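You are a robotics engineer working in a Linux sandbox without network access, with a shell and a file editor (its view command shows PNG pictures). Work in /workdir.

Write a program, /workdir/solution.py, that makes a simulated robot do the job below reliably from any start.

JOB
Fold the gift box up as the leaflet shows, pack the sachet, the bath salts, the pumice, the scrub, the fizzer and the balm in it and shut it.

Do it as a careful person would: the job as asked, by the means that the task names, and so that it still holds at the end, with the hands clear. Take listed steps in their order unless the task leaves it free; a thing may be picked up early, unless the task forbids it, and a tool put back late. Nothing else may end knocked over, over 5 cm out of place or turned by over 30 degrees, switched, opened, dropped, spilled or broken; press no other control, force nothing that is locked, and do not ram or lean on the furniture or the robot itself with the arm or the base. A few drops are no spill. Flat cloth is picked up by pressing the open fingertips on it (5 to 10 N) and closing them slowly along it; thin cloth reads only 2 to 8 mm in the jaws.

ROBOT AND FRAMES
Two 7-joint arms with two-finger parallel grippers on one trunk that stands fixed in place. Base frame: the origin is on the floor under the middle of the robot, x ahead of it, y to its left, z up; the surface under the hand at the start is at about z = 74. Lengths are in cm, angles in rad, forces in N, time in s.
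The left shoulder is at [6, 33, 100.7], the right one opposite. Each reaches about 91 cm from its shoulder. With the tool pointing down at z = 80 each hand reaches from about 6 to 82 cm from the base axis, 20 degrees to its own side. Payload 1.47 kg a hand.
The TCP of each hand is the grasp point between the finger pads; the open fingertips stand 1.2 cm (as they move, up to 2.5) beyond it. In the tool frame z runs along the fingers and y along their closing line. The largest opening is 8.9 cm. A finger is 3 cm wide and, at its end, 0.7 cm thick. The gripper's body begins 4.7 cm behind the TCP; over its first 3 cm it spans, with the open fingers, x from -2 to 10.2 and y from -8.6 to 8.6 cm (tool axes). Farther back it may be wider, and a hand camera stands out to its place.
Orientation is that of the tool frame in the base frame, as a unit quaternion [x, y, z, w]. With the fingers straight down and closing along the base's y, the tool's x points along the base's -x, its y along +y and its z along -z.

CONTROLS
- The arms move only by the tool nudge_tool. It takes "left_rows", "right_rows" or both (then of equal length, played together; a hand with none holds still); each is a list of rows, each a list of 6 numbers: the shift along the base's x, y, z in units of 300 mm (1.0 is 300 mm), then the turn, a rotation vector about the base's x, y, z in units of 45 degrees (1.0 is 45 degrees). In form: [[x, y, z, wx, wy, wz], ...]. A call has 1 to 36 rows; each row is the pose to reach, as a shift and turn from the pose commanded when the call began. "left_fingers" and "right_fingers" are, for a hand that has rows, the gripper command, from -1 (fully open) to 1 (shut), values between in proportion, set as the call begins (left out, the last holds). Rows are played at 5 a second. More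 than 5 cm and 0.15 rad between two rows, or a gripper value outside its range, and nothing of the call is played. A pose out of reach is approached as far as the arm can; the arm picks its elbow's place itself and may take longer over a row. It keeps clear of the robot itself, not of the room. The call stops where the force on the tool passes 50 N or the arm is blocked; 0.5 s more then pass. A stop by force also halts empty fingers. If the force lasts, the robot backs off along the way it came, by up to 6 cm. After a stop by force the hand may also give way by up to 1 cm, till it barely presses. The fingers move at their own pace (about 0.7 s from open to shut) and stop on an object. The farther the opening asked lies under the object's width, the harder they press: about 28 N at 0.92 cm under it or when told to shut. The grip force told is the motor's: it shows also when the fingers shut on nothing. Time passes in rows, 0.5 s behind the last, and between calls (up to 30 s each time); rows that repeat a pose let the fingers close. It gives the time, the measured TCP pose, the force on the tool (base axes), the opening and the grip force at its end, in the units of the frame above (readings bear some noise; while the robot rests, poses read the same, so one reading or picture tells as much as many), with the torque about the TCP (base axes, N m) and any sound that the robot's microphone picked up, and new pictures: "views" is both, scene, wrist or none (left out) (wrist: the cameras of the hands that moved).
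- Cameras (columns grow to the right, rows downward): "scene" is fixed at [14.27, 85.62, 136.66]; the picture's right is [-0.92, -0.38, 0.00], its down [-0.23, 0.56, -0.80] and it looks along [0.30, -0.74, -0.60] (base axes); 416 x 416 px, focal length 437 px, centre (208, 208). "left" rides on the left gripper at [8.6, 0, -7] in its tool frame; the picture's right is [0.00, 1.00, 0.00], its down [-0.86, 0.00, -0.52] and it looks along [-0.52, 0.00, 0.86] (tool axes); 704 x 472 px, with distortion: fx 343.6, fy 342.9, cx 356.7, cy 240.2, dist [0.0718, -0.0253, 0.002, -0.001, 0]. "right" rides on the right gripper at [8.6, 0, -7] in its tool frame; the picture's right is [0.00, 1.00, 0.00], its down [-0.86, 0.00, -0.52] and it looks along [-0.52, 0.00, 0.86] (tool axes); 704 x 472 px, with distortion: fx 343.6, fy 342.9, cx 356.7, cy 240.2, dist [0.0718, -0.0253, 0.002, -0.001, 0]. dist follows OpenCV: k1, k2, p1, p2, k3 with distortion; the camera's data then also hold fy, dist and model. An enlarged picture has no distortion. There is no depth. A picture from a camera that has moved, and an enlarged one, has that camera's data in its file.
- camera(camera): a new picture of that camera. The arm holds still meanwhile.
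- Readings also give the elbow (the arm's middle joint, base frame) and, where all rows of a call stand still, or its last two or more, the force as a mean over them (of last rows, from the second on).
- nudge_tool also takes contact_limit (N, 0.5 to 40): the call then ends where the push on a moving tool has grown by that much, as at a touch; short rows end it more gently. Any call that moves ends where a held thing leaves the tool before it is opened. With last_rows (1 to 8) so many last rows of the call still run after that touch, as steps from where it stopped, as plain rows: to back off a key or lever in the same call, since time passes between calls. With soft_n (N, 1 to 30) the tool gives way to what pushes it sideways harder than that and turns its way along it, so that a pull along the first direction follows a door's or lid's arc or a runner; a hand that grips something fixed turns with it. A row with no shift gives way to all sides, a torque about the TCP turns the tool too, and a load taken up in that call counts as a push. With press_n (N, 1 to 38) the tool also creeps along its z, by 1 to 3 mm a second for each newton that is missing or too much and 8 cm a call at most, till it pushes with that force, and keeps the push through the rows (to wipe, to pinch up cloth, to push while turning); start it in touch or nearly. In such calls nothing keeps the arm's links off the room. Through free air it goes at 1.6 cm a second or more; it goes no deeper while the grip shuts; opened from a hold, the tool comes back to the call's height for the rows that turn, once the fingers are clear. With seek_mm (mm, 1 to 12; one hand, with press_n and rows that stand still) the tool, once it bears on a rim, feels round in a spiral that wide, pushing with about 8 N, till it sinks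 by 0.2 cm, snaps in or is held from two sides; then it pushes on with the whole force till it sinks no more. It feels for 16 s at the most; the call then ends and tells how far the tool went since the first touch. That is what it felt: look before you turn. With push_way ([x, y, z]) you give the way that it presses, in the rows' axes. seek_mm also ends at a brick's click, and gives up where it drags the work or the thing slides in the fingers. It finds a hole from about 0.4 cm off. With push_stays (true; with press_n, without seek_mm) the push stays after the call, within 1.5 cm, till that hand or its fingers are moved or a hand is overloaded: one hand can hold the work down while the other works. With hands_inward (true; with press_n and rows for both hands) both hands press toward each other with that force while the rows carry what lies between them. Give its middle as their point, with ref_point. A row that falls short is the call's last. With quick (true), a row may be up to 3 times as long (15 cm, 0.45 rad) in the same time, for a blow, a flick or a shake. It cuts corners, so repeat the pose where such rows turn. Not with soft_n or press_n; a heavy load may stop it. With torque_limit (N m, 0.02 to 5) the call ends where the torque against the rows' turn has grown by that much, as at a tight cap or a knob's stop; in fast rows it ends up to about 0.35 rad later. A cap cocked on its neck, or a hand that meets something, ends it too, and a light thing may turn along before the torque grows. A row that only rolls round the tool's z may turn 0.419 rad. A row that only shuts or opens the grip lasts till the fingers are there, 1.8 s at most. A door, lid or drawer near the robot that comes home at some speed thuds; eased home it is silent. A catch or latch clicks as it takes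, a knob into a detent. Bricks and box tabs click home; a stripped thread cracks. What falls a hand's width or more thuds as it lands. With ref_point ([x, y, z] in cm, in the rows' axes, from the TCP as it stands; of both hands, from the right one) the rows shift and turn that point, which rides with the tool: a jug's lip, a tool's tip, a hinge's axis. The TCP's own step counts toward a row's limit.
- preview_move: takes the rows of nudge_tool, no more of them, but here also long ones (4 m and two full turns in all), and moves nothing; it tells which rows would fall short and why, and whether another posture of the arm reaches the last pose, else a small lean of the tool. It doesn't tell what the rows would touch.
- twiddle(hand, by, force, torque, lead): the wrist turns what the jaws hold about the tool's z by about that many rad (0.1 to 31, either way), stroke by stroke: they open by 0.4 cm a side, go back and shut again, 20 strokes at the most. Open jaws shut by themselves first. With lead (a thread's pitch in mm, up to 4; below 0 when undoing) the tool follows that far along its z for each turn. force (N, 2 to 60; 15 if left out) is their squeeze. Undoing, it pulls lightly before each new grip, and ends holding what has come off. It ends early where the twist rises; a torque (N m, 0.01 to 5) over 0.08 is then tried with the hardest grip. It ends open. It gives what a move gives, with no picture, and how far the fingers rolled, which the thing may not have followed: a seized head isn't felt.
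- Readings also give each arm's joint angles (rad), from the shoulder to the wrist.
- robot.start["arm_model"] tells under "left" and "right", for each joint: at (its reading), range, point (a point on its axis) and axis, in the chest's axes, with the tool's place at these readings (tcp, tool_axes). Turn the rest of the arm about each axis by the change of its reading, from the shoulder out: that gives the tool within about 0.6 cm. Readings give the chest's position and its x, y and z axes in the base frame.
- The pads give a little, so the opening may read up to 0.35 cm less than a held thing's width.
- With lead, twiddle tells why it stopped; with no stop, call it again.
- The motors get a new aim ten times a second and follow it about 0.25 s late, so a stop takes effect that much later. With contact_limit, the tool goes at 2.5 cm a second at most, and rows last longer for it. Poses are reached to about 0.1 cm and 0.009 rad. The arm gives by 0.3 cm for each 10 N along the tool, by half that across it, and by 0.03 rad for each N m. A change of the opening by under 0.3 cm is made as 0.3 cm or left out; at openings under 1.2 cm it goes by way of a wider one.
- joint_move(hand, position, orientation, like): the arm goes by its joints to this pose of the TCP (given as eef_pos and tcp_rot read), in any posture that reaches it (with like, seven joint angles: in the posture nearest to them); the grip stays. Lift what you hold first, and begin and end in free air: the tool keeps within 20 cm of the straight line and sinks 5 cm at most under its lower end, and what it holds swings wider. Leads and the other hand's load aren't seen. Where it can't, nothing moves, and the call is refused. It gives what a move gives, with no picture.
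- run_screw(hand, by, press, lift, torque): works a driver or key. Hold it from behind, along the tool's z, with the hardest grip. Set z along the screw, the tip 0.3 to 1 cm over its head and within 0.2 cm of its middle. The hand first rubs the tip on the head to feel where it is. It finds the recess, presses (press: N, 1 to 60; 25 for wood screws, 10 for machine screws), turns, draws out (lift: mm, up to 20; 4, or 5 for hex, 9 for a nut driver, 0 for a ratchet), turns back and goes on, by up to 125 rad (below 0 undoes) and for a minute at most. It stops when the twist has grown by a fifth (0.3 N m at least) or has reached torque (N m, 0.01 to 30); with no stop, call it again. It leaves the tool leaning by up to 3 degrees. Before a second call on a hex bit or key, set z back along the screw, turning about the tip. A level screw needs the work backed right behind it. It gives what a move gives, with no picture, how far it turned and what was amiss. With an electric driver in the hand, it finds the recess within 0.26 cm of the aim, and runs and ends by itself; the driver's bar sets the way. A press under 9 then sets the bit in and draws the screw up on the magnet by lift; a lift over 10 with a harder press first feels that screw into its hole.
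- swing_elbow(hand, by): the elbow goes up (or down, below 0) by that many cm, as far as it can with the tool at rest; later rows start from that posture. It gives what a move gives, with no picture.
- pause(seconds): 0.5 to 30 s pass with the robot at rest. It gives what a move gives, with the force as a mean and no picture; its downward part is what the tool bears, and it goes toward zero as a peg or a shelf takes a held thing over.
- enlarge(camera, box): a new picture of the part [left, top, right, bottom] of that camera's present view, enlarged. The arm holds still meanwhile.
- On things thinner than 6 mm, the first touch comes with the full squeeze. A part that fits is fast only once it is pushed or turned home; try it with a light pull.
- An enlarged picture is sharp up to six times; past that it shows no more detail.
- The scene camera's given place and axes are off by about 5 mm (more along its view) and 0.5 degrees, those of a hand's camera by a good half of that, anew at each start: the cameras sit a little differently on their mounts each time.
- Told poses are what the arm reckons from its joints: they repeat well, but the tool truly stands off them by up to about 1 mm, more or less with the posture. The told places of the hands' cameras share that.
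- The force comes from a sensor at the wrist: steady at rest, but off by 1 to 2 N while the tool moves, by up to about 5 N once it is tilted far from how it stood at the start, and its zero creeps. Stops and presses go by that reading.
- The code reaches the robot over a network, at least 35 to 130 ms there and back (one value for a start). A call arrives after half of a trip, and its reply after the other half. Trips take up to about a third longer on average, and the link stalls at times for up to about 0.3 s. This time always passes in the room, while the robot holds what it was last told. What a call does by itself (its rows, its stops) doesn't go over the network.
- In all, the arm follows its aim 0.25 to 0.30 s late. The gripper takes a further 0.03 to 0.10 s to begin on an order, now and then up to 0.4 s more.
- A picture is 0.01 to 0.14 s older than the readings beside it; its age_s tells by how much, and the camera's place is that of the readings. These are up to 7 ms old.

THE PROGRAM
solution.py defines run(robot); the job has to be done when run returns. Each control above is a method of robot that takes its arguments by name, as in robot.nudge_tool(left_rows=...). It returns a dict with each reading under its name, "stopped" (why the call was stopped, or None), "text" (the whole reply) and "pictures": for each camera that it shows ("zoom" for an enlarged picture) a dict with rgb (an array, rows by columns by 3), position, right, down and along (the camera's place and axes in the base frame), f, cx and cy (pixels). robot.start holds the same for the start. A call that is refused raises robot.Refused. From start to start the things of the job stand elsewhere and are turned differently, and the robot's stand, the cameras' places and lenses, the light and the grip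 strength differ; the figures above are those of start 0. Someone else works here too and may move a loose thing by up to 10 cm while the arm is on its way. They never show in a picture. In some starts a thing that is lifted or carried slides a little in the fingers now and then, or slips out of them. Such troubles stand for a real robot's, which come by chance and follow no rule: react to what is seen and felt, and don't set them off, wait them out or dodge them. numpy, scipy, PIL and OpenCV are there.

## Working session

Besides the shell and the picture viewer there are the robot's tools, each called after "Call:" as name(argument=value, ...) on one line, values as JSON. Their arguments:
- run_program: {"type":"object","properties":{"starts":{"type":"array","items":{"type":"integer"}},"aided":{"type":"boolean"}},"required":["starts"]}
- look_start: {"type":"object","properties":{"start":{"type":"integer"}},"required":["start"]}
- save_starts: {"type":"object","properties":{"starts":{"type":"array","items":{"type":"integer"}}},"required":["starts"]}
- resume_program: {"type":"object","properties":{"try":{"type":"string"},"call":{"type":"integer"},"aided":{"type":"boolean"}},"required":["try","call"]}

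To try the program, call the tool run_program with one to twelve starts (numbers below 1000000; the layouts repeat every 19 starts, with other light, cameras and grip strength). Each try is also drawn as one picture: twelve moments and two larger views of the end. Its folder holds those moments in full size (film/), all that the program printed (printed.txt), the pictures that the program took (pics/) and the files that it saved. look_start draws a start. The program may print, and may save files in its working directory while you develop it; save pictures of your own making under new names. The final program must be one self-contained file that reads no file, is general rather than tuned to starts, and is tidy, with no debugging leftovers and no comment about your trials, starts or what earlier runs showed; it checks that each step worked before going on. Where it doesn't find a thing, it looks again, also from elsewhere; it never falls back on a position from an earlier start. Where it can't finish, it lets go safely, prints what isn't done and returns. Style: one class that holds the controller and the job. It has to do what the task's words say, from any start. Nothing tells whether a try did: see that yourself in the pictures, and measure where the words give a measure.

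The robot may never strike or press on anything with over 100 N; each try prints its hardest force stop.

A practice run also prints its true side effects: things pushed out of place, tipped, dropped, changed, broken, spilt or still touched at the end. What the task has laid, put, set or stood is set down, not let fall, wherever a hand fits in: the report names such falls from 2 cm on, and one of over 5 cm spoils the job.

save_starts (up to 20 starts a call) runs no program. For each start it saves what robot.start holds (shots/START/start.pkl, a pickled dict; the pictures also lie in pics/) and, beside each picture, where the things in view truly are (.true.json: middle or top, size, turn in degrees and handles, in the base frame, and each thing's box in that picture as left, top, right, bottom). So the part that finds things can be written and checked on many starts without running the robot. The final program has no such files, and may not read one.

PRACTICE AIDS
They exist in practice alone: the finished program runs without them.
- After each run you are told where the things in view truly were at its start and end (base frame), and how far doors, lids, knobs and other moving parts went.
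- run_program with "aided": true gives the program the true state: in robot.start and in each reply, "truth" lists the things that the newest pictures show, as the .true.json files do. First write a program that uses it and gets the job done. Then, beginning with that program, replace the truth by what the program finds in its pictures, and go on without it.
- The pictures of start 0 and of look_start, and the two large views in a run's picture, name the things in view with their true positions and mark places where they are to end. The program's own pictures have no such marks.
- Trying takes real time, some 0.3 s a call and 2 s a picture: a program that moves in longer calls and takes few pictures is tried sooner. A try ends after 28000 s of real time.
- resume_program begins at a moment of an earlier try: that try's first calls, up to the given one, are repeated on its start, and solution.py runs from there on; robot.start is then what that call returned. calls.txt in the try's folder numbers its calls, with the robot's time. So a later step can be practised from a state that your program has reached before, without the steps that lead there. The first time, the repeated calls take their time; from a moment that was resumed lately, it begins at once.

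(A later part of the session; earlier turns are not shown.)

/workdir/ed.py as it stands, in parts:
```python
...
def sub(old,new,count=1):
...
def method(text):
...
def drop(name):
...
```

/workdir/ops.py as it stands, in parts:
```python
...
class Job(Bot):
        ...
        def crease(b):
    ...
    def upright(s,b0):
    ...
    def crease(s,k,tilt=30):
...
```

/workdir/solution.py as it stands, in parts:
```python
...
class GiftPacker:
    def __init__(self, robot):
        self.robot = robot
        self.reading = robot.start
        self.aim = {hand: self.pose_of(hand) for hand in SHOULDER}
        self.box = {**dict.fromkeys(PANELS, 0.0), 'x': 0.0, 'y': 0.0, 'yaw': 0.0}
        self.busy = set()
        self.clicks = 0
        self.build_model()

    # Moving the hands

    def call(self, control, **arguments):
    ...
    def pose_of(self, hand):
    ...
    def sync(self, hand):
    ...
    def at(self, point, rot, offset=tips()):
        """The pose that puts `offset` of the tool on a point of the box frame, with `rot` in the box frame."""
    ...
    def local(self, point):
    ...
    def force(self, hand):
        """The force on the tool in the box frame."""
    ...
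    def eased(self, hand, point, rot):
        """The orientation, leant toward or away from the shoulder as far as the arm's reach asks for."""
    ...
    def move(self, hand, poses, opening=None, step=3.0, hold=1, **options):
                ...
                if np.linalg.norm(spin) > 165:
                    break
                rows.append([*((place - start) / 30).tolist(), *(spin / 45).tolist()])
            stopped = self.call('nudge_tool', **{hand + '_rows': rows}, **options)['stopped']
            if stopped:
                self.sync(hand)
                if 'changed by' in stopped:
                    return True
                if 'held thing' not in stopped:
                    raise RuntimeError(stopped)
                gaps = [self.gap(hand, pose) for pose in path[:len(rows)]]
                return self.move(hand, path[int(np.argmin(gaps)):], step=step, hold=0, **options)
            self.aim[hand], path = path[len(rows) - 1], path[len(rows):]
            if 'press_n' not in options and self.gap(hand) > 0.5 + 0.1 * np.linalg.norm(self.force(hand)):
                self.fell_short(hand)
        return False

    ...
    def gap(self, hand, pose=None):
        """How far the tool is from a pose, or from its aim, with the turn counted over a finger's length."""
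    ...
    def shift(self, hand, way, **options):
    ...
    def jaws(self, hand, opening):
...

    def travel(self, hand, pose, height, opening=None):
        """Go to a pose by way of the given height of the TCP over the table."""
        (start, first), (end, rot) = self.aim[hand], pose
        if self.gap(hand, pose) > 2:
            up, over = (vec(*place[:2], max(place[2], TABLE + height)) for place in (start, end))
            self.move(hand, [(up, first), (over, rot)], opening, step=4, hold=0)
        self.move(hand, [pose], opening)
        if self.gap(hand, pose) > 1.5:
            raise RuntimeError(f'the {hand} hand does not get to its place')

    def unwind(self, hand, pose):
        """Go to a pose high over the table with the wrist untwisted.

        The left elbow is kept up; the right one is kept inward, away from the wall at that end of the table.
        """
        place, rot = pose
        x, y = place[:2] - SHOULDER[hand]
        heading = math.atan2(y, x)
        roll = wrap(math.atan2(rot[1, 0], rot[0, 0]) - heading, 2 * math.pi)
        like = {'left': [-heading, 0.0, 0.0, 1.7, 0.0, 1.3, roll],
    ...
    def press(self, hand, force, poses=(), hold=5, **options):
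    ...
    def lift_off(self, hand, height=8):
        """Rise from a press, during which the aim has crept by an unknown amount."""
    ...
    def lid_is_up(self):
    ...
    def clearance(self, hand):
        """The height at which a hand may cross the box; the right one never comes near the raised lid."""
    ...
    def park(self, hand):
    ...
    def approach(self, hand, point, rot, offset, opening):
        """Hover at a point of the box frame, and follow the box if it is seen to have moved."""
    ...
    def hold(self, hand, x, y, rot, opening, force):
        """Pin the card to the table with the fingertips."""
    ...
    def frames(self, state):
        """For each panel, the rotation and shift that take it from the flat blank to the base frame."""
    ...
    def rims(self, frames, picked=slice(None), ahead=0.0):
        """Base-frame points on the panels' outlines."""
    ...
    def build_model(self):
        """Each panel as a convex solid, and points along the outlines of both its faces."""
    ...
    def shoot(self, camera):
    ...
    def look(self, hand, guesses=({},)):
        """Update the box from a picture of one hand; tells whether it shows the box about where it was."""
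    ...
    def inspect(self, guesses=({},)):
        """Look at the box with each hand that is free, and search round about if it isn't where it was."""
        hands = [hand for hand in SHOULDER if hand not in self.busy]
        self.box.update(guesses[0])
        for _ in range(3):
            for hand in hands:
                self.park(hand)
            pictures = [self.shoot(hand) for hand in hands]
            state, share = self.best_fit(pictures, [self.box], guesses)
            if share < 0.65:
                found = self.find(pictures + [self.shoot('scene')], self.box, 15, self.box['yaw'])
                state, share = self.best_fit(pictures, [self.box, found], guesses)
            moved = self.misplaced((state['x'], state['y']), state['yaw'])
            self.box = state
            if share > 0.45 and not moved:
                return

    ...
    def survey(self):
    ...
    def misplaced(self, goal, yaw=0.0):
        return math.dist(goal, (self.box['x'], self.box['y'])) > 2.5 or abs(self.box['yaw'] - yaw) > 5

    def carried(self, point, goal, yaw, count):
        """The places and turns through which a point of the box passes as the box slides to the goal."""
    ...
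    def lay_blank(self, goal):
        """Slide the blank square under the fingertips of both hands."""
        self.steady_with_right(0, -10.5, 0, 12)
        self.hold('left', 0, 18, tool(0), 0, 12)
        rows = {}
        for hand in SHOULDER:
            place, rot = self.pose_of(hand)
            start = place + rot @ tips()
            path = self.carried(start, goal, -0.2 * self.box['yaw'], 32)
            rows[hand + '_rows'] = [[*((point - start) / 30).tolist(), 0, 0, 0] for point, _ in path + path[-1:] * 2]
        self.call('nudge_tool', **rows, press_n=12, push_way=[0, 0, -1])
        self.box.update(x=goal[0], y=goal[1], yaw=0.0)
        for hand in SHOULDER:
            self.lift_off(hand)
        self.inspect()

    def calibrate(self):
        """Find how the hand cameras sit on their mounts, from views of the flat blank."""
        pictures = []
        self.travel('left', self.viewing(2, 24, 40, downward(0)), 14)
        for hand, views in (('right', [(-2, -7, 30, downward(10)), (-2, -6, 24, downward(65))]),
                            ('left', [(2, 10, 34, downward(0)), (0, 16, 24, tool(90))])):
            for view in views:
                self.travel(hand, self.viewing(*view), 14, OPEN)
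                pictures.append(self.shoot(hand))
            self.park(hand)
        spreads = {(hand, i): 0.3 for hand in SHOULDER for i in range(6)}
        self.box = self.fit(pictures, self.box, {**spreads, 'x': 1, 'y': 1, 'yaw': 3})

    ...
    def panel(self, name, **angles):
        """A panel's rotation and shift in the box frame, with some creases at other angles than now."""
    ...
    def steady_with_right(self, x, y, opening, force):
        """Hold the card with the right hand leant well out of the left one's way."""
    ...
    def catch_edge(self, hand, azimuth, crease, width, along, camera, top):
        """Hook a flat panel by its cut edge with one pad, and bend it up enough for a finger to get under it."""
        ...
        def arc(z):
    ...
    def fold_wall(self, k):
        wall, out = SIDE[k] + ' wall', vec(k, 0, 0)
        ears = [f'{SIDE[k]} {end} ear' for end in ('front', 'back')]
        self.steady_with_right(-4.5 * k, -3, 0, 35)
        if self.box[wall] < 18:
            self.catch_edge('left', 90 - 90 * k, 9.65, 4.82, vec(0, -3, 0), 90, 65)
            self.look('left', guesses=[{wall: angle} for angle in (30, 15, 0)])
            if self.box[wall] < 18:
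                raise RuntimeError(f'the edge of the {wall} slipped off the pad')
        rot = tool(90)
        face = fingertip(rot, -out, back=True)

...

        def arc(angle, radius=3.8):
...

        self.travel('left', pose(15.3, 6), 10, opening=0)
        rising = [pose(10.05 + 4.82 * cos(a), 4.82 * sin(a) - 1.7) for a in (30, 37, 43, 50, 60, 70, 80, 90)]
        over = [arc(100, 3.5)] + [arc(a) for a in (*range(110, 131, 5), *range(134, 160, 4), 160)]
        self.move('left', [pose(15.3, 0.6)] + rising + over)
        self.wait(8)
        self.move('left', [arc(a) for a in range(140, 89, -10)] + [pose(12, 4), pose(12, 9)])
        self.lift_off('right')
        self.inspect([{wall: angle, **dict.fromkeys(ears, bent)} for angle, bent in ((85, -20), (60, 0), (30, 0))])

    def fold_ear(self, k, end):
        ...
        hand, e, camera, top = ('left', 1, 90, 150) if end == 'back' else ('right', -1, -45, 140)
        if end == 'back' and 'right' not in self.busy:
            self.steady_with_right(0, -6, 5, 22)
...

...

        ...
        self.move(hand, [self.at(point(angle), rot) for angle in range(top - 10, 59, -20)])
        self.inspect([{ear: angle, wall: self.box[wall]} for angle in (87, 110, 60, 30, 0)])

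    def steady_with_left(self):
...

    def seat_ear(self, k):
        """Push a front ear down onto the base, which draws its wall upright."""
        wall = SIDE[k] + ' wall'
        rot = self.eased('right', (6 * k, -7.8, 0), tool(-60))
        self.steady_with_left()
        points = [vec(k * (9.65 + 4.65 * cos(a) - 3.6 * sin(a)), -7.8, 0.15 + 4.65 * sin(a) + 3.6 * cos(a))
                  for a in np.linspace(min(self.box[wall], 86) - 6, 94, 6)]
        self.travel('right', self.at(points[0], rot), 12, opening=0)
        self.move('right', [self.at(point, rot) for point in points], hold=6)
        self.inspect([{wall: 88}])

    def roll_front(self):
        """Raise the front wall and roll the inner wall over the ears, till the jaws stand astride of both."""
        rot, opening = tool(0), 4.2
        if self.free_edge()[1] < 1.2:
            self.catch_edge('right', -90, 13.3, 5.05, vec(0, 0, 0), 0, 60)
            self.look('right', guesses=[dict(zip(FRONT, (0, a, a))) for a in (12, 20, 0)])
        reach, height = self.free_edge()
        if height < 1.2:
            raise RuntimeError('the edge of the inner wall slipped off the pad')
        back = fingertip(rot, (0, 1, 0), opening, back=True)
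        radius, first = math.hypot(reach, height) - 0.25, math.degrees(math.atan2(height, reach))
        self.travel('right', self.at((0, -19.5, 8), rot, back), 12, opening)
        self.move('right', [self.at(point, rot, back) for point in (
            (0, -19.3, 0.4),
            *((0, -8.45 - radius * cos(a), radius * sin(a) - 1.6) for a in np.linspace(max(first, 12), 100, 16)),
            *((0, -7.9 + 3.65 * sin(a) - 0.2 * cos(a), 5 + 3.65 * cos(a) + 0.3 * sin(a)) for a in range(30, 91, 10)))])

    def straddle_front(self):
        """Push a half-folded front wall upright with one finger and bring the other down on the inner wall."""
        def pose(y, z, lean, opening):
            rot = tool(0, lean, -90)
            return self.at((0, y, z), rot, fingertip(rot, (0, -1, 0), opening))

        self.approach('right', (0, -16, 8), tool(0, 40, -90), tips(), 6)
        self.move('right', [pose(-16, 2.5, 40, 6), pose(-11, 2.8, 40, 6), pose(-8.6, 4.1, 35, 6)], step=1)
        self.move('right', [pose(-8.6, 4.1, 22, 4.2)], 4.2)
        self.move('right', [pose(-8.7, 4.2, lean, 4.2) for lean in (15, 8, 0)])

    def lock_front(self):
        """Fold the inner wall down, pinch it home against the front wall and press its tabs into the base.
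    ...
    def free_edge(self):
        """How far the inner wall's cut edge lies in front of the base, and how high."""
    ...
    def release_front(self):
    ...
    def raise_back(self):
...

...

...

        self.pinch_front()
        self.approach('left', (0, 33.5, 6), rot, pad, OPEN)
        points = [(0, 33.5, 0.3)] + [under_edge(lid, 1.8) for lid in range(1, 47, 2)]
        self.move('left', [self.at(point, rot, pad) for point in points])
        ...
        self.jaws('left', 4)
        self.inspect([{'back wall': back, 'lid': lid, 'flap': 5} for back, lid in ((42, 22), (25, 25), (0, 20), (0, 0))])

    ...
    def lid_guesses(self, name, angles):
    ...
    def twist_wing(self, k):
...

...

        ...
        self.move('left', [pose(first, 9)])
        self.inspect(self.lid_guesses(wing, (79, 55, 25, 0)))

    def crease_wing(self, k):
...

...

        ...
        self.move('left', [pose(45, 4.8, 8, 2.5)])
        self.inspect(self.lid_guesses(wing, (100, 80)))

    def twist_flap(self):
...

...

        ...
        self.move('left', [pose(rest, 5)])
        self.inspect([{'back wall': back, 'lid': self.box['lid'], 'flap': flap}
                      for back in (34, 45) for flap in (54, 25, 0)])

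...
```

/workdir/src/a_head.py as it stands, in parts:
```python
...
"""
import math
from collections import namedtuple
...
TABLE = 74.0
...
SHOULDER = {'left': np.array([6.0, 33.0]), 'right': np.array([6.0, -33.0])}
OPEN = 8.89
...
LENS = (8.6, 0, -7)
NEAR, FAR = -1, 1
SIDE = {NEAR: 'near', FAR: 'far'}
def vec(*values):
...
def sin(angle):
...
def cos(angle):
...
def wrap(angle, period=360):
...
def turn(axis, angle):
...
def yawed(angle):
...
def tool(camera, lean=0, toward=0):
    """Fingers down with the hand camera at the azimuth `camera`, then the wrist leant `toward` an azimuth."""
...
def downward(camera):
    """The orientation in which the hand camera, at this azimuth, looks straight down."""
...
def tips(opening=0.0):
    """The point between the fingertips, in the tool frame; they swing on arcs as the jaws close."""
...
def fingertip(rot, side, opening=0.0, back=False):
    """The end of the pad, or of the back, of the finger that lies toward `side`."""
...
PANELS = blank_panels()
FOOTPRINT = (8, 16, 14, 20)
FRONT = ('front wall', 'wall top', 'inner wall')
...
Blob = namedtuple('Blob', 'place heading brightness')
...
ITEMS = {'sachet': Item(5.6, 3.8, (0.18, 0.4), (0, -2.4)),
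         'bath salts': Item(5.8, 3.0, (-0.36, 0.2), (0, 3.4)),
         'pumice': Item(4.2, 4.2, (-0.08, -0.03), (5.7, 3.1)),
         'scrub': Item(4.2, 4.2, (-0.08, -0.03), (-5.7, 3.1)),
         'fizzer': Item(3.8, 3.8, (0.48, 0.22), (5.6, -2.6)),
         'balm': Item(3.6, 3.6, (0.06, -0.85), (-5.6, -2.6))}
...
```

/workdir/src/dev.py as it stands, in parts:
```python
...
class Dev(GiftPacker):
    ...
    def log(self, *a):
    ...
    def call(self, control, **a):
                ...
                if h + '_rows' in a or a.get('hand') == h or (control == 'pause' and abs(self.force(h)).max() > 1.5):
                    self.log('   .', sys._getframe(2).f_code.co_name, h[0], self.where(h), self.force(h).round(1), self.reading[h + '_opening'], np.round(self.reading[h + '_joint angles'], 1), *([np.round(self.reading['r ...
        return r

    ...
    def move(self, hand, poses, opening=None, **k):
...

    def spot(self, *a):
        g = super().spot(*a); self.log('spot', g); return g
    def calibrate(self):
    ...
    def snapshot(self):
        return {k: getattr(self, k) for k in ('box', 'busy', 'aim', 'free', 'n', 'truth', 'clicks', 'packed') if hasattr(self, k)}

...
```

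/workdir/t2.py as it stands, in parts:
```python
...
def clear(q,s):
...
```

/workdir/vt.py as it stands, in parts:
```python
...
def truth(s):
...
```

```bash
cd /workdir; ls runs/060_start1/pics | grep png | tr '\n' ' '; python3 - <<'E'
import glob,cv2,numpy as np
f=sorted(glob.glob('runs/060_start1/pics/*_right.png'))[-17:]
ims=[]
for i in (3,6,8,9,11,16):
    im=cv2.imread(f[i])[120:472,130:580]; cv2.putText(im,f[i][-13:-4],(5,20),0,0.6,(0,0,255),2); ims.append(im)
cv2.imwrite('v/a.png',np.vstack([np.hstack(ims[:3]),np.hstack(ims[3:])]))
E
```

```text
294_right.png 297_right.png 305_right.png 309_right.png 311_right.png 314_right.png 316_right.png 318_right.png 320_right.png 322_right.png 324_right.png 326_right.png 328_right.png 330_right.png 332_right.png 334_right.png 336_right.png 338_right.png 340_right.png 342_right.png 
```

View /workdir/v/a.png

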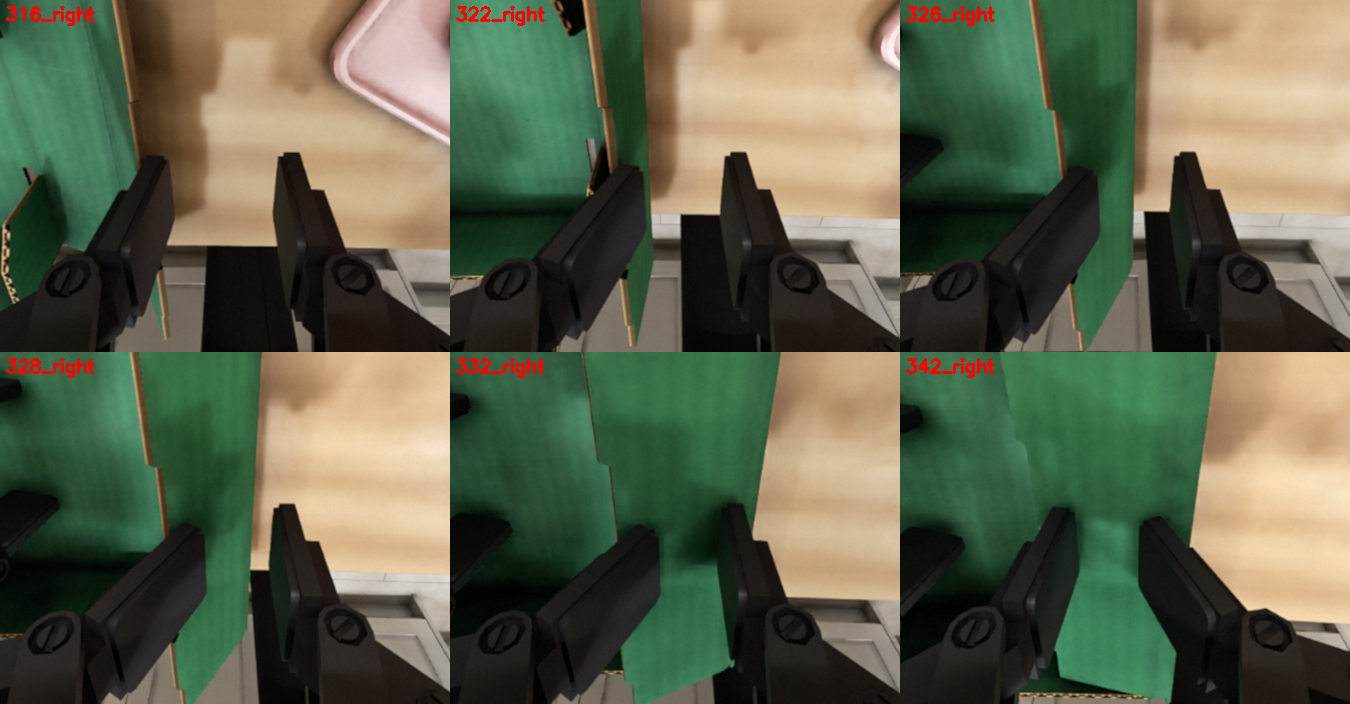

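```bash
cd /workdir && python3 - <<'E'
from ed import *
sub("""        self.clicks = 0
        self.build_model()""","""        self.clicks = 0
        self.outcomes = []
        self.items = {}
        self.load = None
        self.build_model()""")
sub("if 'held thing' not in stopped:","if self.load or 'held thing' not in stopped:")
method('''
    def travel(self, hand, pose, height, opening=None):
        """Go to a pose by way of the given height of the TCP over the table."""
        (start, first), (end, rot) = self.aim[hand], pose
        if self.gap(hand, pose) > 2:
            up, over = (vec(*place[:2], max(place[2], TABLE + height)) for place in (start, end))
            self.move(hand, [(up, first), (over, rot)], opening, step=4, hold=0)
            if hand == 'right' and height > 12 and not self.elbow_is_in():
                self.unwind(hand, (over, rot))
        self.move(hand, [pose], opening)
        if self.gap(hand, pose) > 1.5:
            raise RuntimeError(f'the {hand} hand does not get to its place')

    def elbow_is_in(self):
        """Whether the right elbow stands well to the left of the line from shoulder to wrist."""
        (place, rot), shoulder = self.pose_of('right'), vec(*SHOULDER['right'], 100.7)
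        normal = np.cross(self.reading['right_elbow'] - shoulder, place - 24 * rot[:, 2] - shoulder)
        return normal[2] < -0.35 * np.linalg.norm(normal)
''')
sub("(('right', [(-2, -7, 30, downward(10)), (-2, -6, 24, downward(65))]),","(('right', [(1, -9, 30, downward(40)), (-2, -6, 24, downward(85))]),")
sub("""            self.park(hand)
        spreads = {(hand, i)""","""            self.park(hand)
            pictures.append(self.shoot(hand))
        spreads = {(hand, i)""")
sub("abs(self.box['yaw'] - yaw) > 5","abs(self.box['yaw'] - yaw) > 6")
sub("""            path = self.carried(start, goal, -0.2 * self.box['yaw'], 32)
""","""            path = self.carried(start, beyond, -0.3 * self.box['yaw'], 32)
""")
sub('''        """Slide the blank square under the fingertips of both hands."""
        self.steady_with_right(0, -10.5, 0, 12)
        self.hold('left', 0, 18, tool(0), 0, 12)
        rows = {}
''','''        """Slide the blank square under the fingertips of both hands, which aim beyond since the card lags."""
        self.steady_with_right(0, -10.5, 0, 12)
        self.hold('left', 0, 18, tool(0), 0, 12)
        rows, beyond = {}, goal + 0.1 * (goal - vec(self.box['x'], self.box['y']))
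''')
# walls
sub("""        self.steady_with_right(-4.5 * k, -3, 0, 35)
""","""        self.outcomes = [{wall: angle, **dict.fromkeys(ears, bent)} for angle, bent in ((85, -20), (60, 0), (30, 0))]
        self.steady_with_right(-4.5 * k, -3, 0, 35)
""")
sub("""        self.travel('left', pose(15.3, 6), 10, opening=0)
        rising = [pose(10.05 + 4.82 * cos(a), 4.82 * sin(a) - 1.7) for a in (30, 37, 43, 50, 60, 70, 80, 90)]
        over = [arc(100, 3.5)] + [arc(a) for a in (*range(110, 131, 5), *range(134, 160, 4), 160)]
        self.move('left', [pose(15.3, 0.6)] + rising + over)
""","""        self.press('right', 26, push_stays=True)
        self.travel('left', pose(15.4, 6), 10, opening=0)
        rising = [pose(10.4 + 4.82 * cos(a), 4.82 * sin(a) - 2 + a / 100) for a in range(30, 96, 5)]
        over = [arc(a) for a in (*range(100, 131, 5), *range(134, 160, 4), 160)]
        self.move('left', [pose(15.4, 0.6)] + rising + over)
""")
sub("self.inspect([{wall: angle, **dict.fromkeys(ears, bent)} for angle, bent in ((85, -20), (60, 0), (30, 0))])","self.inspect(self.outcomes)")
sub("""        if end == 'back' and 'right' not in self.busy:""","""        self.outcomes = [{ear: angle, wall: self.box[wall]} for angle in (87, 110, 60, 30, 0)]
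        if end == 'back' and 'right' not in self.busy:""")
sub("self.inspect([{ear: angle, wall: self.box[wall]} for angle in (87, 110, 60, 30, 0)])","self.inspect(self.outcomes)")
drop('roll_front'); drop('straddle_front')
method('''
    def seat_ear(self, k):
        """Push a front ear down onto the base, which draws its wall upright."""
        wall = SIDE[k] + ' wall'
        rot = self.eased('right', (6 * k, -7.8, 0), tool(-60))
        self.steady_with_left()
        points = [vec(k * (9.65 + 4.65 * cos(a) - 3.6 * sin(a)), -7.8, 0.15 + 4.65 * sin(a) + 3.6 * cos(a))
                  for a in np.linspace(min(self.box[wall], 86) - 6, 94, 6)]
        self.travel('right', self.at(points[0], rot), 12, opening=0)
        self.move('right', [self.at(point, rot) for point in points], hold=6)
        self.inspect([{wall: 88}])

    def across_front(self, lean=0):
        """Right jaws across the front wall: leant out over it, and toward the robot if the box stands far off."""
        distance = math.dist(self.local(vec(*SHOULDER['right'], TABLE))[:2], (0, -6))
        return turn((1, 0, 0), lean) @ tool(0, np.clip(2.5 * (distance - 67), 0, 18), 180)

    def outer_pad(self, y, z, lean, opening):
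        rot = self.across_front(lean)
        return self.at((0, y, z), rot, fingertip(rot, (0, -1, 0), opening))

    def raise_front(self):
        """Get a finger under the flat front panels and swing them up."""
        rot = tool(0)
        if self.free_edge()[1] < 1.2:
            self.catch_edge('right', -90, 13.3, 5.05, vec(0, 0, 0), 0, 60)
            self.look('right', guesses=[dict(zip(FRONT, (0, a, a))) for a in (12, 20, 0)])
        reach, height = self.free_edge()
        if height < 1.2:
            raise RuntimeError('the edge of the inner wall slipped off the pad')
        back = fingertip(rot, (0, 1, 0), 5, back=True)
        radius, first = math.hypot(reach, height) - 0.15, math.degrees(math.atan2(height, reach))
        self.travel('right', self.at((0, -19.6, 8), rot, back), 12, 5)
        self.move('right', [self.at(point, rot, back) for point in (
            (0, -19.4, 0.4),
            *((0, -8.45 - radius * cos(a), radius * sin(a) - 1.6) for a in np.linspace(max(first, 12), 80, 14)))])
        self.move('right', [self.outer_pad(-14.3, 5.1, 30, 5), self.outer_pad(-12.7, 3.2, 60, 5)])

    def roll_front(self):
        """Keep the front wall upright with one pad while the other finger rolls the inner wall over the ears."""
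        if self.box['front wall'] < 25:
            self.raise_front()
        else:
            self.approach('right', (0, -15, 10), self.across_front(60), tips(), 5)
            self.move('right', [self.outer_pad(-16, 2.8, 60, 5)])
        self.move('right', [self.outer_pad(-11, 3.4, 60, 5), self.outer_pad(-8.3, 4, 60, 5)], step=0.7, hold=2)
        self.move('right', [self.outer_pad(-8.3, 4, lean, 4.6) for lean in (55, 50, 45, 40, 35)], 4.6)
        self.move('right', [self.outer_pad(-8.4, 3.9, lean, 4.2) for lean in range(30, -1, -5)], 4.2)
        for z in (3.1, 2.3, 1.5):
            self.move('right', [self.outer_pad(-8.6, z, 0, 4.2)], step=0.4, hold=2)
            if self.force('right')[2] > 22:
                raise RuntimeError('the inner wall has landed on an ear')

    def lock_front(self):
        """Fold the inner wall down, pinch it home against the front wall and press its tabs into the base.

        Its edge jams on the base short of home; rocking the pinch lifts it free again and again.
        """
        self.clicks = 0
        self.outcomes = [dict(zip(FRONT, angles)) for angles in (
            (90, 90, 90), (50, 55, 50), (50, 50, 15), (45, 25, 10), (15, 20, 15))]
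        self.steady_with_left()
        self.roll_front()
        self.move('right', [self.outer_pad(-8.4, 1.5, 0, 3.2)], 3.2, hold=3)
        self.move('right', [self.outer_pad(-8.4, 1.5, 0, 2.2)], 0, hold=4)
        for _ in range(7):
            for lean in (8, -1):
                self.move('right', [self.outer_pad(-8.35, 1.5, lean, self.reading['right_opening'])], hold=2)
            if self.reading['right_opening'] < 1.05:
                self.press('right', 15)
                self.press('right', 30)
                self.sync('right')
                if self.clicks >= 2:
                    break
        self.move('right', [self.outer_pad(-8.8, 1.6, 0, 2)], 2, hold=3)
        if self.clicks >= 2:
            self.press('right', 20)
        self.lift_off('right')
        self.inspect(self.outcomes)

    def pinch_front(self):
        """Hold the box by its finished front wall."""
        if 'right' not in self.busy:
            self.approach('right', (0, -7.8, 9), self.across_front(), tips(), 3.2)
            self.move('right', [self.at((0, -7.8, 2.4), self.across_front())], step=1.5)
            self.busy.add('right')
            if not 0.6 < self.jaws('right', 0) < 1.3:
                raise RuntimeError('the front wall is not in the jaws')
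''')
sub("""        self.pinch_front()
        self.approach('left', (0, 33.5, 6), rot, pad, OPEN)""","""        self.outcomes = [{'back wall': back, 'lid': lid, 'flap': 5}
                         for back, lid in ((42, 22), (25, 25), (0, 20), (0, 0))]
        self.pinch_front()
        self.approach('left', (0, 33.5, 6), rot, pad, OPEN)""")
sub("self.inspect([{'back wall': back, 'lid': lid, 'flap': 5} for back, lid in ((42, 22), (25, 25), (0, 20), (0, 0))])","self.inspect(self.outcomes)")
sub("""        self.pinch_front()
        first = self.box[wing]
""","""        self.outcomes = self.lid_guesses(wing, (79, 55, 25, 0))
        self.pinch_front()
        first = self.box[wing]
""")
sub("self.inspect(self.lid_guesses(wing, (79, 55, 25, 0)))","self.inspect(self.outcomes)")
sub("""        self.pinch_front()
        self.travel('left', pose(45, 4.8, 7, 2.5)""","""        self.outcomes = self.lid_guesses(wing, (100, 80))
        self.pinch_front()
        self.travel('left', pose(45, 4.8, 7, 2.5)""")
sub("self.inspect(self.lid_guesses(wing, (100, 80)))","self.inspect(self.outcomes)")
sub("""        self.pinch_front()
        self.travel('left', pose(rest, 5)""","""        self.outcomes = [{'back wall': back, 'lid': rest[1], 'flap': flap}
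                         for back in (set_[0], rest[0] + 3) for flap in (54, 25, 0)]
        self.pinch_front()
        self.travel('left', pose(rest, 5)""")
sub("""self.inspect([{'back wall': back, 'lid': self.box['lid'], 'flap': flap}
                      for back in (34, 45) for flap in (54, 25, 0)])""","self.inspect(self.outcomes)")
sub("FOOTPRINT = (8, 16, 14, 20)","FOOTPRINT = (9, 16, 14, 20)")
E
cat >> src/e_pack.py <<'E'

    def packed(self, name):
        return name in self.items and self.in_box(self.items[name].place)

    def in_box(self, place):
        x, y, _ = self.local(vec(*place, TABLE))
        return abs(x) < 9 and abs(y) < 7.5

    def sight(self, picture, name, centre, span):
        """Note where a picture shows an item; of the two grey ones, the pumice is the darker."""
        twins = [other for other in ITEMS if other != name and ITEMS[other].tint == ITEMS[name].tint]
        blobs = self.blobs(picture, name, centre, span)[:1 + len(twins)]
        if len(blobs) > 1 and not any(map(self.packed, [name] + twins)):
            blobs.sort(key=lambda blob: blob.brightness, reverse=name == 'scrub')
            self.items[twins[0]] = blobs[1]
        blobs = [blob for blob in blobs
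                 if all(math.dist(blob.place, self.items[twin].place) > 2.5 for twin in twins if twin in self.items)]
        if blobs:
            self.items[name] = blobs[0]
        return bool(blobs)

    def find_items(self, names):
        """Look over the table from one place after another till these items have been seen."""
        missing, x, y = list(names), self.box['x'], self.box['y']
        for name in names:
            self.items.pop(name, None)
        for view in ((x + 4, -14, 42), (x - 2, y - 6, 30), (x + 14, -16, 36), (x - 8, -18, 34), (x, -2, 30)):
            rot = tool(15, np.clip(view[0] - 25, 10, 33), 195)
            self.travel('right', (vec(*view) + (0, 0, TABLE) - rot @ LENS, rot), 20, OPEN)
            picture = self.shoot('right')
            missing = [name for name in missing if not self.sight(picture, name, view, 30)]
            if not missing:
                return

    def room(self, name, place, azimuth, half):
        """How far a rectangle with these half sides, laid at a place, keeps from the card and the other items."""
        points = [self.rims(self.frames(self.box), self.rim_panel > 0)[:, :2]]
        for other, blob in self.items.items():
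            if other != name:
                length, width, _, _ = ITEMS[other]
                ring = vec(*((cos(a), sin(a)) for a in range(0, 360, 15)))
                outline = ring if length == width else ring / abs(ring).max(1, keepdims=True)
                points.append(blob.place + outline * (length / 2, width / 2) @ yawed(-blob.heading)[:2, :2])
        return (abs((np.vstack(points) - place) @ yawed(azimuth)[:2, :2]) - half).max(1).min()

    def free_slot(self, name, crosswise):
        """The place nearest to an item's slot that leaves room for it and for the fingers."""
        length, width, _, slot = ITEMS[name]
        fingers = (length / 2 + 1.6, 1.6) if crosswise else (1.6, width / 2 + 1.6)

        def cost(point):
            place = self.at((*point, 0), tool(0))[0][:2]
            room = min(self.room(name, place, self.box['yaw'], half) for half in (fingers, (length / 2, width / 2)))
            return math.dist(point, slot) - 30 * min(room, 0.3)

        return min(((x, y) for x in np.arange(-6, 6.1, 0.4) for y in np.arange(-3.4, 3.5, 0.4)), key=cost)

    def plan_grip(self, name):
        """The grip's azimuth and lean, and whether it spans the item's length, for both taking and setting down."""
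        (length, width, _, slot), (place, heading, _) = ITEMS[name], self.items[name]
        x, y = place - SHOULDER['right']
        radial = math.degrees(math.atan2(y, x))
        target = self.at((*slot, 0), tool(0))[0][:2]
        grips = [(radial + extra, False) for extra in range(-40, 81, 10)]
        if length > width:
            grips = [(radial + wrap(heading + extra - radial), extra % 180 > 0) for extra in (0, 90, 180, 270)]

        def cost(plan):
            azimuth, crosswise, lean = plan
            wrists = [math.dist(point - 27 * sin(lean) * vec(cos(way), sin(way)), SHOULDER['right'])
                      for point, way in ((place, azimuth), (target, self.box['yaw'] + 90 * crosswise))]
            strain = sum(abs(wrist - np.clip(wrist, 25, 69.5)) for wrist in wrists)
            twist = abs(azimuth - np.clip(azimuth, max(radial - 60, -20), radial + 90))
            room = self.room(name, place, azimuth, (1.6, (length if crosswise else width) / 2 + 2.5))
            return (strain + twist / 5 - 3 * min(room, 0.5) + 0.5 * crosswise
                    + abs(lean) / 30 + abs(azimuth - radial - 10) / 200)

        return min(((*grip, lean) for grip in grips for lean in range(-12, 31, 3)), key=cost)

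    def take(self, name):
        """Hover over an item, follow it if it has moved, and grip it; gives the grip's plan."""
        for _ in range(4):
            if name not in self.items:
                self.find_items([name])
                if name not in self.items:
                    raise RuntimeError('it is not in sight')
            if self.packed(name):
                return None
            (azimuth, crosswise, lean), before = self.plan_grip(name), self.items[name]
            span = ITEMS[name].length if crosswise else ITEMS[name].width
            rot = tool(azimuth, lean, azimuth + 180)
            self.travel('right', (vec(*before.place, TABLE + 12) - 2 * rot[:, 2], rot), 14, span + 2.4)
            if not self.sight(self.shoot('right'), name, before.place, 14):
                del self.items[name]
                continue
            place, heading, _ = self.items[name]
            if ITEMS[name].length > ITEMS[name].width:
                azimuth += wrap(heading - before.heading, 180)
            if math.dist(place, before.place) < 1.2:
                break
        else:
            raise RuntimeError('it does not keep its place')
        rot = tool(azimuth, lean, azimuth + 180)
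        low = vec(*place, TABLE + 1 + 1.6 * abs(sin(lean))) - rot @ tips(span)
        self.move('right', [(low + (0, 0, 3), rot)], step=2, hold=0)
        if self.move('right', [(low, rot)], contact_limit=6, hold=2) and self.gap('right', (low, rot)) > 0.6:
            raise RuntimeError('a finger has landed on something')
        for squeeze in (0.4, 0.8, 1.2):
            self.jaws('right', span - squeeze)
            if self.reading['right_gripper_force'] > 8:
                self.load = name
                return crosswise, lean
        raise RuntimeError('the jaws have missed it')

    def set_down(self):
        """Lower what the right hand holds till it touches, and let go of it."""
        place, rot = self.aim['right']
        lowest = (place + rot @ tips(self.reading['right_opening']))[2] - 1.6 * abs(rot[2, 0])
        self.shift('right', vec(0, 0, TABLE + 0.45 - lowest), contact_limit=4)
        self.load = None
        self.jaws('right', self.reading['right_opening'] + 0.9)
        self.shift('right', -8 * rot[:, 2], step=1.5)

    def pack(self, name):
        """Carry an item, as low as it can go, to a free place in the box."""
        grip = self.take(name)
        if grip is None:
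            return
        crosswise, lean = grip
        rot = tool(90 * crosswise, lean, 90 * crosswise + 180)
        offset = tips(self.reading['right_opening']) + (0, 0, 1.6 * abs(sin(lean)))
        del self.items[name]
        self.shift('right', vec(0, 0, 3.3), step=1.5)
        for _ in range(3):
            self.move('right', [self.at((0, -14, 4.3), rot, offset)], step=2)
            self.move('right', [self.at((0, -14, 7), rot, offset)], step=1.5)
            before = self.at((0, -14, 7), rot, offset)
            if not self.look('right') and not self.look('left'):
                self.busy.add('right')
                self.inspect()
                self.busy.discard('right')
            if math.dist(before[0], self.at((0, -14, 7), rot, offset)[0]) < 2:
                break
        x, y = self.free_slot(name, crosswise)
        self.move('right', [self.at(point, rot, offset) for point in ((x, y, 7), (x, y, 3.3))], step=1.5)
        if self.reading['right_gripper_force'] < 2:
            raise RuntimeError('it has slipped out of the fingers')
        self.set_down()
        self.items[name] = Blob(self.at((x, y, 0), tool(0))[0][:2], self.box['yaw'], 0)
        self.shift('right', vec(0, 0, 4))
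        self.sight(self.shoot('right'), name, self.items[name].place, 12)

    # Shutting

    def sweep_lid(self):
        """Push the lid up and over with the left fingers, and keep it pressed forward near its crease."""
        rot, edge = tool(90, 22, 90), tips() - (1.6, 0, 0)
        self.approach('right', (0, -13, 9), self.across_front(55), tips(), 0)
        self.move('right', [self.outer_pad(y, 3.5, 55, 0) for y in (-11, -8.75)], step=1.5)
        self.busy.add('right')
        self.travel('left', self.at((0, 28, 6.3), rot, edge), self.clearance('left') + 3, 0)
        self.move('left', [self.at((0, 15, 6.3), rot, edge)], step=1.5, hold=0)
        self.move('left', [self.at((0, 5.8, 6.3), rot, edge)], step=0.5)
        self.busy.add('left')
        self.press('left', 9, hold=4)
        self.press('left', 16, push_stays=True)

    def shut_lid(self):
        """Bring the lid down under one finger while the other curls the flap in behind the front wall."""
        def pose(lid, inset, lean, above=0):
            rot, (spin, shift) = self.across_front(lean + lid - 90), self.panel('lid', back_wall=90, lid=lid)
            return self.at(spin @ (0, 28.3 - inset, -above) + shift, rot, fingertip(rot, (0, 1, 0), 3.4))

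        self.outcomes = [dict(zip(('back wall', 'lid', 'flap'), angles)) for angles in (
            (89, 91, 85), (88, 82, 85), (85, 85, 55), (70, 70, 55), (55, 50, 55), (40, 35, 55), (25, 20, 55))]
        self.sweep_lid()
        rot = self.across_front(55)
        self.move('right', [self.at((0, -16, 7), rot), self.at((0, -16, 14), rot), pose(62, 0, 42, 2)], 3.4)
        self.move('right', [pose(70, 0.5, 42), pose(70, 3.3, 42), pose(78, 3.3, 42)], step=0.4)
        self.move('right', [pose(78, 3.1, lean) for lean in (35, 28, 21, 14)] + [
            pose(lid, 2.8, lean) for lid, lean in ((81, 10), (84, 10), (87, 5), (89, 0), (90, 0))], step=0.4, hold=2)
        self.press('right', 12, hold=6)
        for hand in SHOULDER:
            self.lift_off(hand)
        self.inspect(self.outcomes)

    def is_shut(self):
        return self.box['back wall'] + self.box['lid'] > 175 and self.box['flap'] > 72
E
cat > src/f_job.py <<'E'

    # The job

    def let_go(self):
        """Set down what is held, draw the hands back along their fingers and lift them clear."""
        for hand in sorted(SHOULDER, key=lambda hand: hand in self.busy):
            with contextlib.suppress(RuntimeError, self.robot.Refused):
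                self.sync(hand)
                opening, grip = self.reading[hand + '_opening'], self.reading[hand + '_gripper_force']
                if hand == 'right' and self.load and grip > 2:
                    self.set_down()
                elif opening > 0.1 and grip > 8:
                    self.jaws(hand, min(opening + 1.5, OPEN))
                self.shift(hand, -4 * self.aim[hand][1][:, 2])
                self.lift_off(hand, 5)
        self.load = None
        self.busy.clear()

    def ensure(self, what, done, action, *arguments, tries=3):
        """Repeat a step until it shows to have worked."""
        self.outcomes = []
        for _ in range(tries):
            if done():
                return
            try:
                action(*arguments)
            except (RuntimeError, self.robot.Refused) as trouble:
                print(f'{what}: {trouble}')
                self.let_go()
                self.inspect([{}] + self.outcomes)
        if not done():
            raise RuntimeError(f'{what} has failed')

    def bent(self, name, angle):
        return lambda: self.box[name] > angle

    def prepare(self):
        self.survey()
        self.calibrate()

    def fold_sides(self):
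        for k, room in ((NEAR, 16), (FAR, 10)):
            goal, wall = self.spot(room, 18, 22, 35), SIDE[k] + ' wall'
            if k == NEAR or self.box['x'] > 52:
                self.ensure('laying the blank square', lambda: not self.misplaced(goal), self.lay_blank, goal, tries=5)
            self.ensure('the ' + wall, self.bent(wall, 70), self.fold_wall, k)

    def fold_ears(self):
        for end, k in (('back', FAR), ('back', NEAR), ('front', NEAR), ('front', FAR)):
            ear = f'{SIDE[k]} {end} ear'
            self.ensure('the ' + ear, self.bent(ear, 68), self.fold_ear, k, end)
        for k in (FAR, NEAR):
            self.seat_ear(k)

    def fold_front(self):
        self.ensure('the front wall', lambda: self.clicks >= 2 and self.box['front wall'] > 80, self.lock_front)
        self.lift_off('left')
        self.park('left')

    def fold_back(self):
        self.ensure('lifting the flap', lambda: self.box['flap'] > 13 or self.lid_is_up(), self.lift_flap)
        self.ensure('the back wall', self.bent('back wall', 28), self.raise_back)

    def fold_lid(self):
        x, _ = self.spot(*FOOTPRINT)
        for k, yaw in ((FAR, np.clip(1.5 * (x - 36), 0, 32)), (NEAR, np.clip(x - 54, -12, 0))):
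            wing = SIDE[k] + ' wing'
            self.bring_round(yaw)
            self.ensure('the ' + wing, self.bent(wing, 66), self.twist_wing, k)
            self.ensure('the ' + wing, self.bent(wing, 91), self.crease_wing, k)
        self.bring_round(0)
        self.ensure('the flap', self.bent('flap', 42), self.twist_flap)
        self.release_front()

    def bring_round(self, yaw):
        goal = self.spot(*FOOTPRINT)
        self.ensure('moving the box within reach', lambda: not self.misplaced(goal, yaw), self.slide_box, goal, yaw)

    def pack_all(self):
        self.find_items(ITEMS)
        for name in ITEMS:
            self.ensure('packing the ' + name, lambda: self.packed(name), self.pack, name, tries=5)

    def shut(self):
        self.ensure('shutting the lid', self.is_shut, self.shut_lid)

    STAGES = ('prepare', 'fold_sides', 'fold_ears', 'fold_front', 'fold_back', 'fold_lid', 'pack_all', 'shut')
E
sed -i 's/^import math$/import contextlib\nimport math/' src/a_head.py
python3 - <<'E'
s=open('/workdir/src/dev.py').read()
s=s.replace("'clicks', 'packed')","'clicks', 'items')")
s=s.replace("    def spot(self, *a):","""    def sight(self, picture, name, centre, span):
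        r = super().sight(picture, name, centre, span); t = self.truth.get(name)
        if r or span < 30: self.log('sight', name, r and self.items[name].place.round(1), *(['e', (self.items[name].place - t['centre'][:2]).round(1), round(wrap(self.items[name].heading - t['yaw'], 180)) * (ITEMS[name].length > 5)] if r and t else []))
        return r

    def plan_grip(self, name):
        r = super().plan_grip(name); self.log('grip', np.round(r)); return r

    def free_slot(self, *a):
        r = super().free_slot(*a); self.log('slot', np.round(r, 1)); return r

    def unwind(self, hand, pose):
        self.log('UNWIND', hand); super().unwind(hand, pose)

    def spot(self, *a):""")
s=s.replace("self.force(h).round(1), self.reading[h + '_opening'], np.round","self.force(h).round(1), self.reading[h + '_opening'], f\"g{self.reading[h + '_gripper_force']:.0f}\", np.round")
s=s.replace("return {k: getattr(self, k) for k","return {k: {n: tuple(b) for n, b in self.items.items()} if k == 'items' else getattr(self, k) for k")
s=s.replace("    try:\n        if exp","    job.items = {n: Blob(*b) for n, b in job.items.items()}\n    try:\n        if exp")
open('/workdir/src/dev.py','w').write(s)
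E
python3 build.py 0 99 && python3 -m pyflakes solution.py 2>&1 | head
```

```text
python3.13: No module named pyflakes
```

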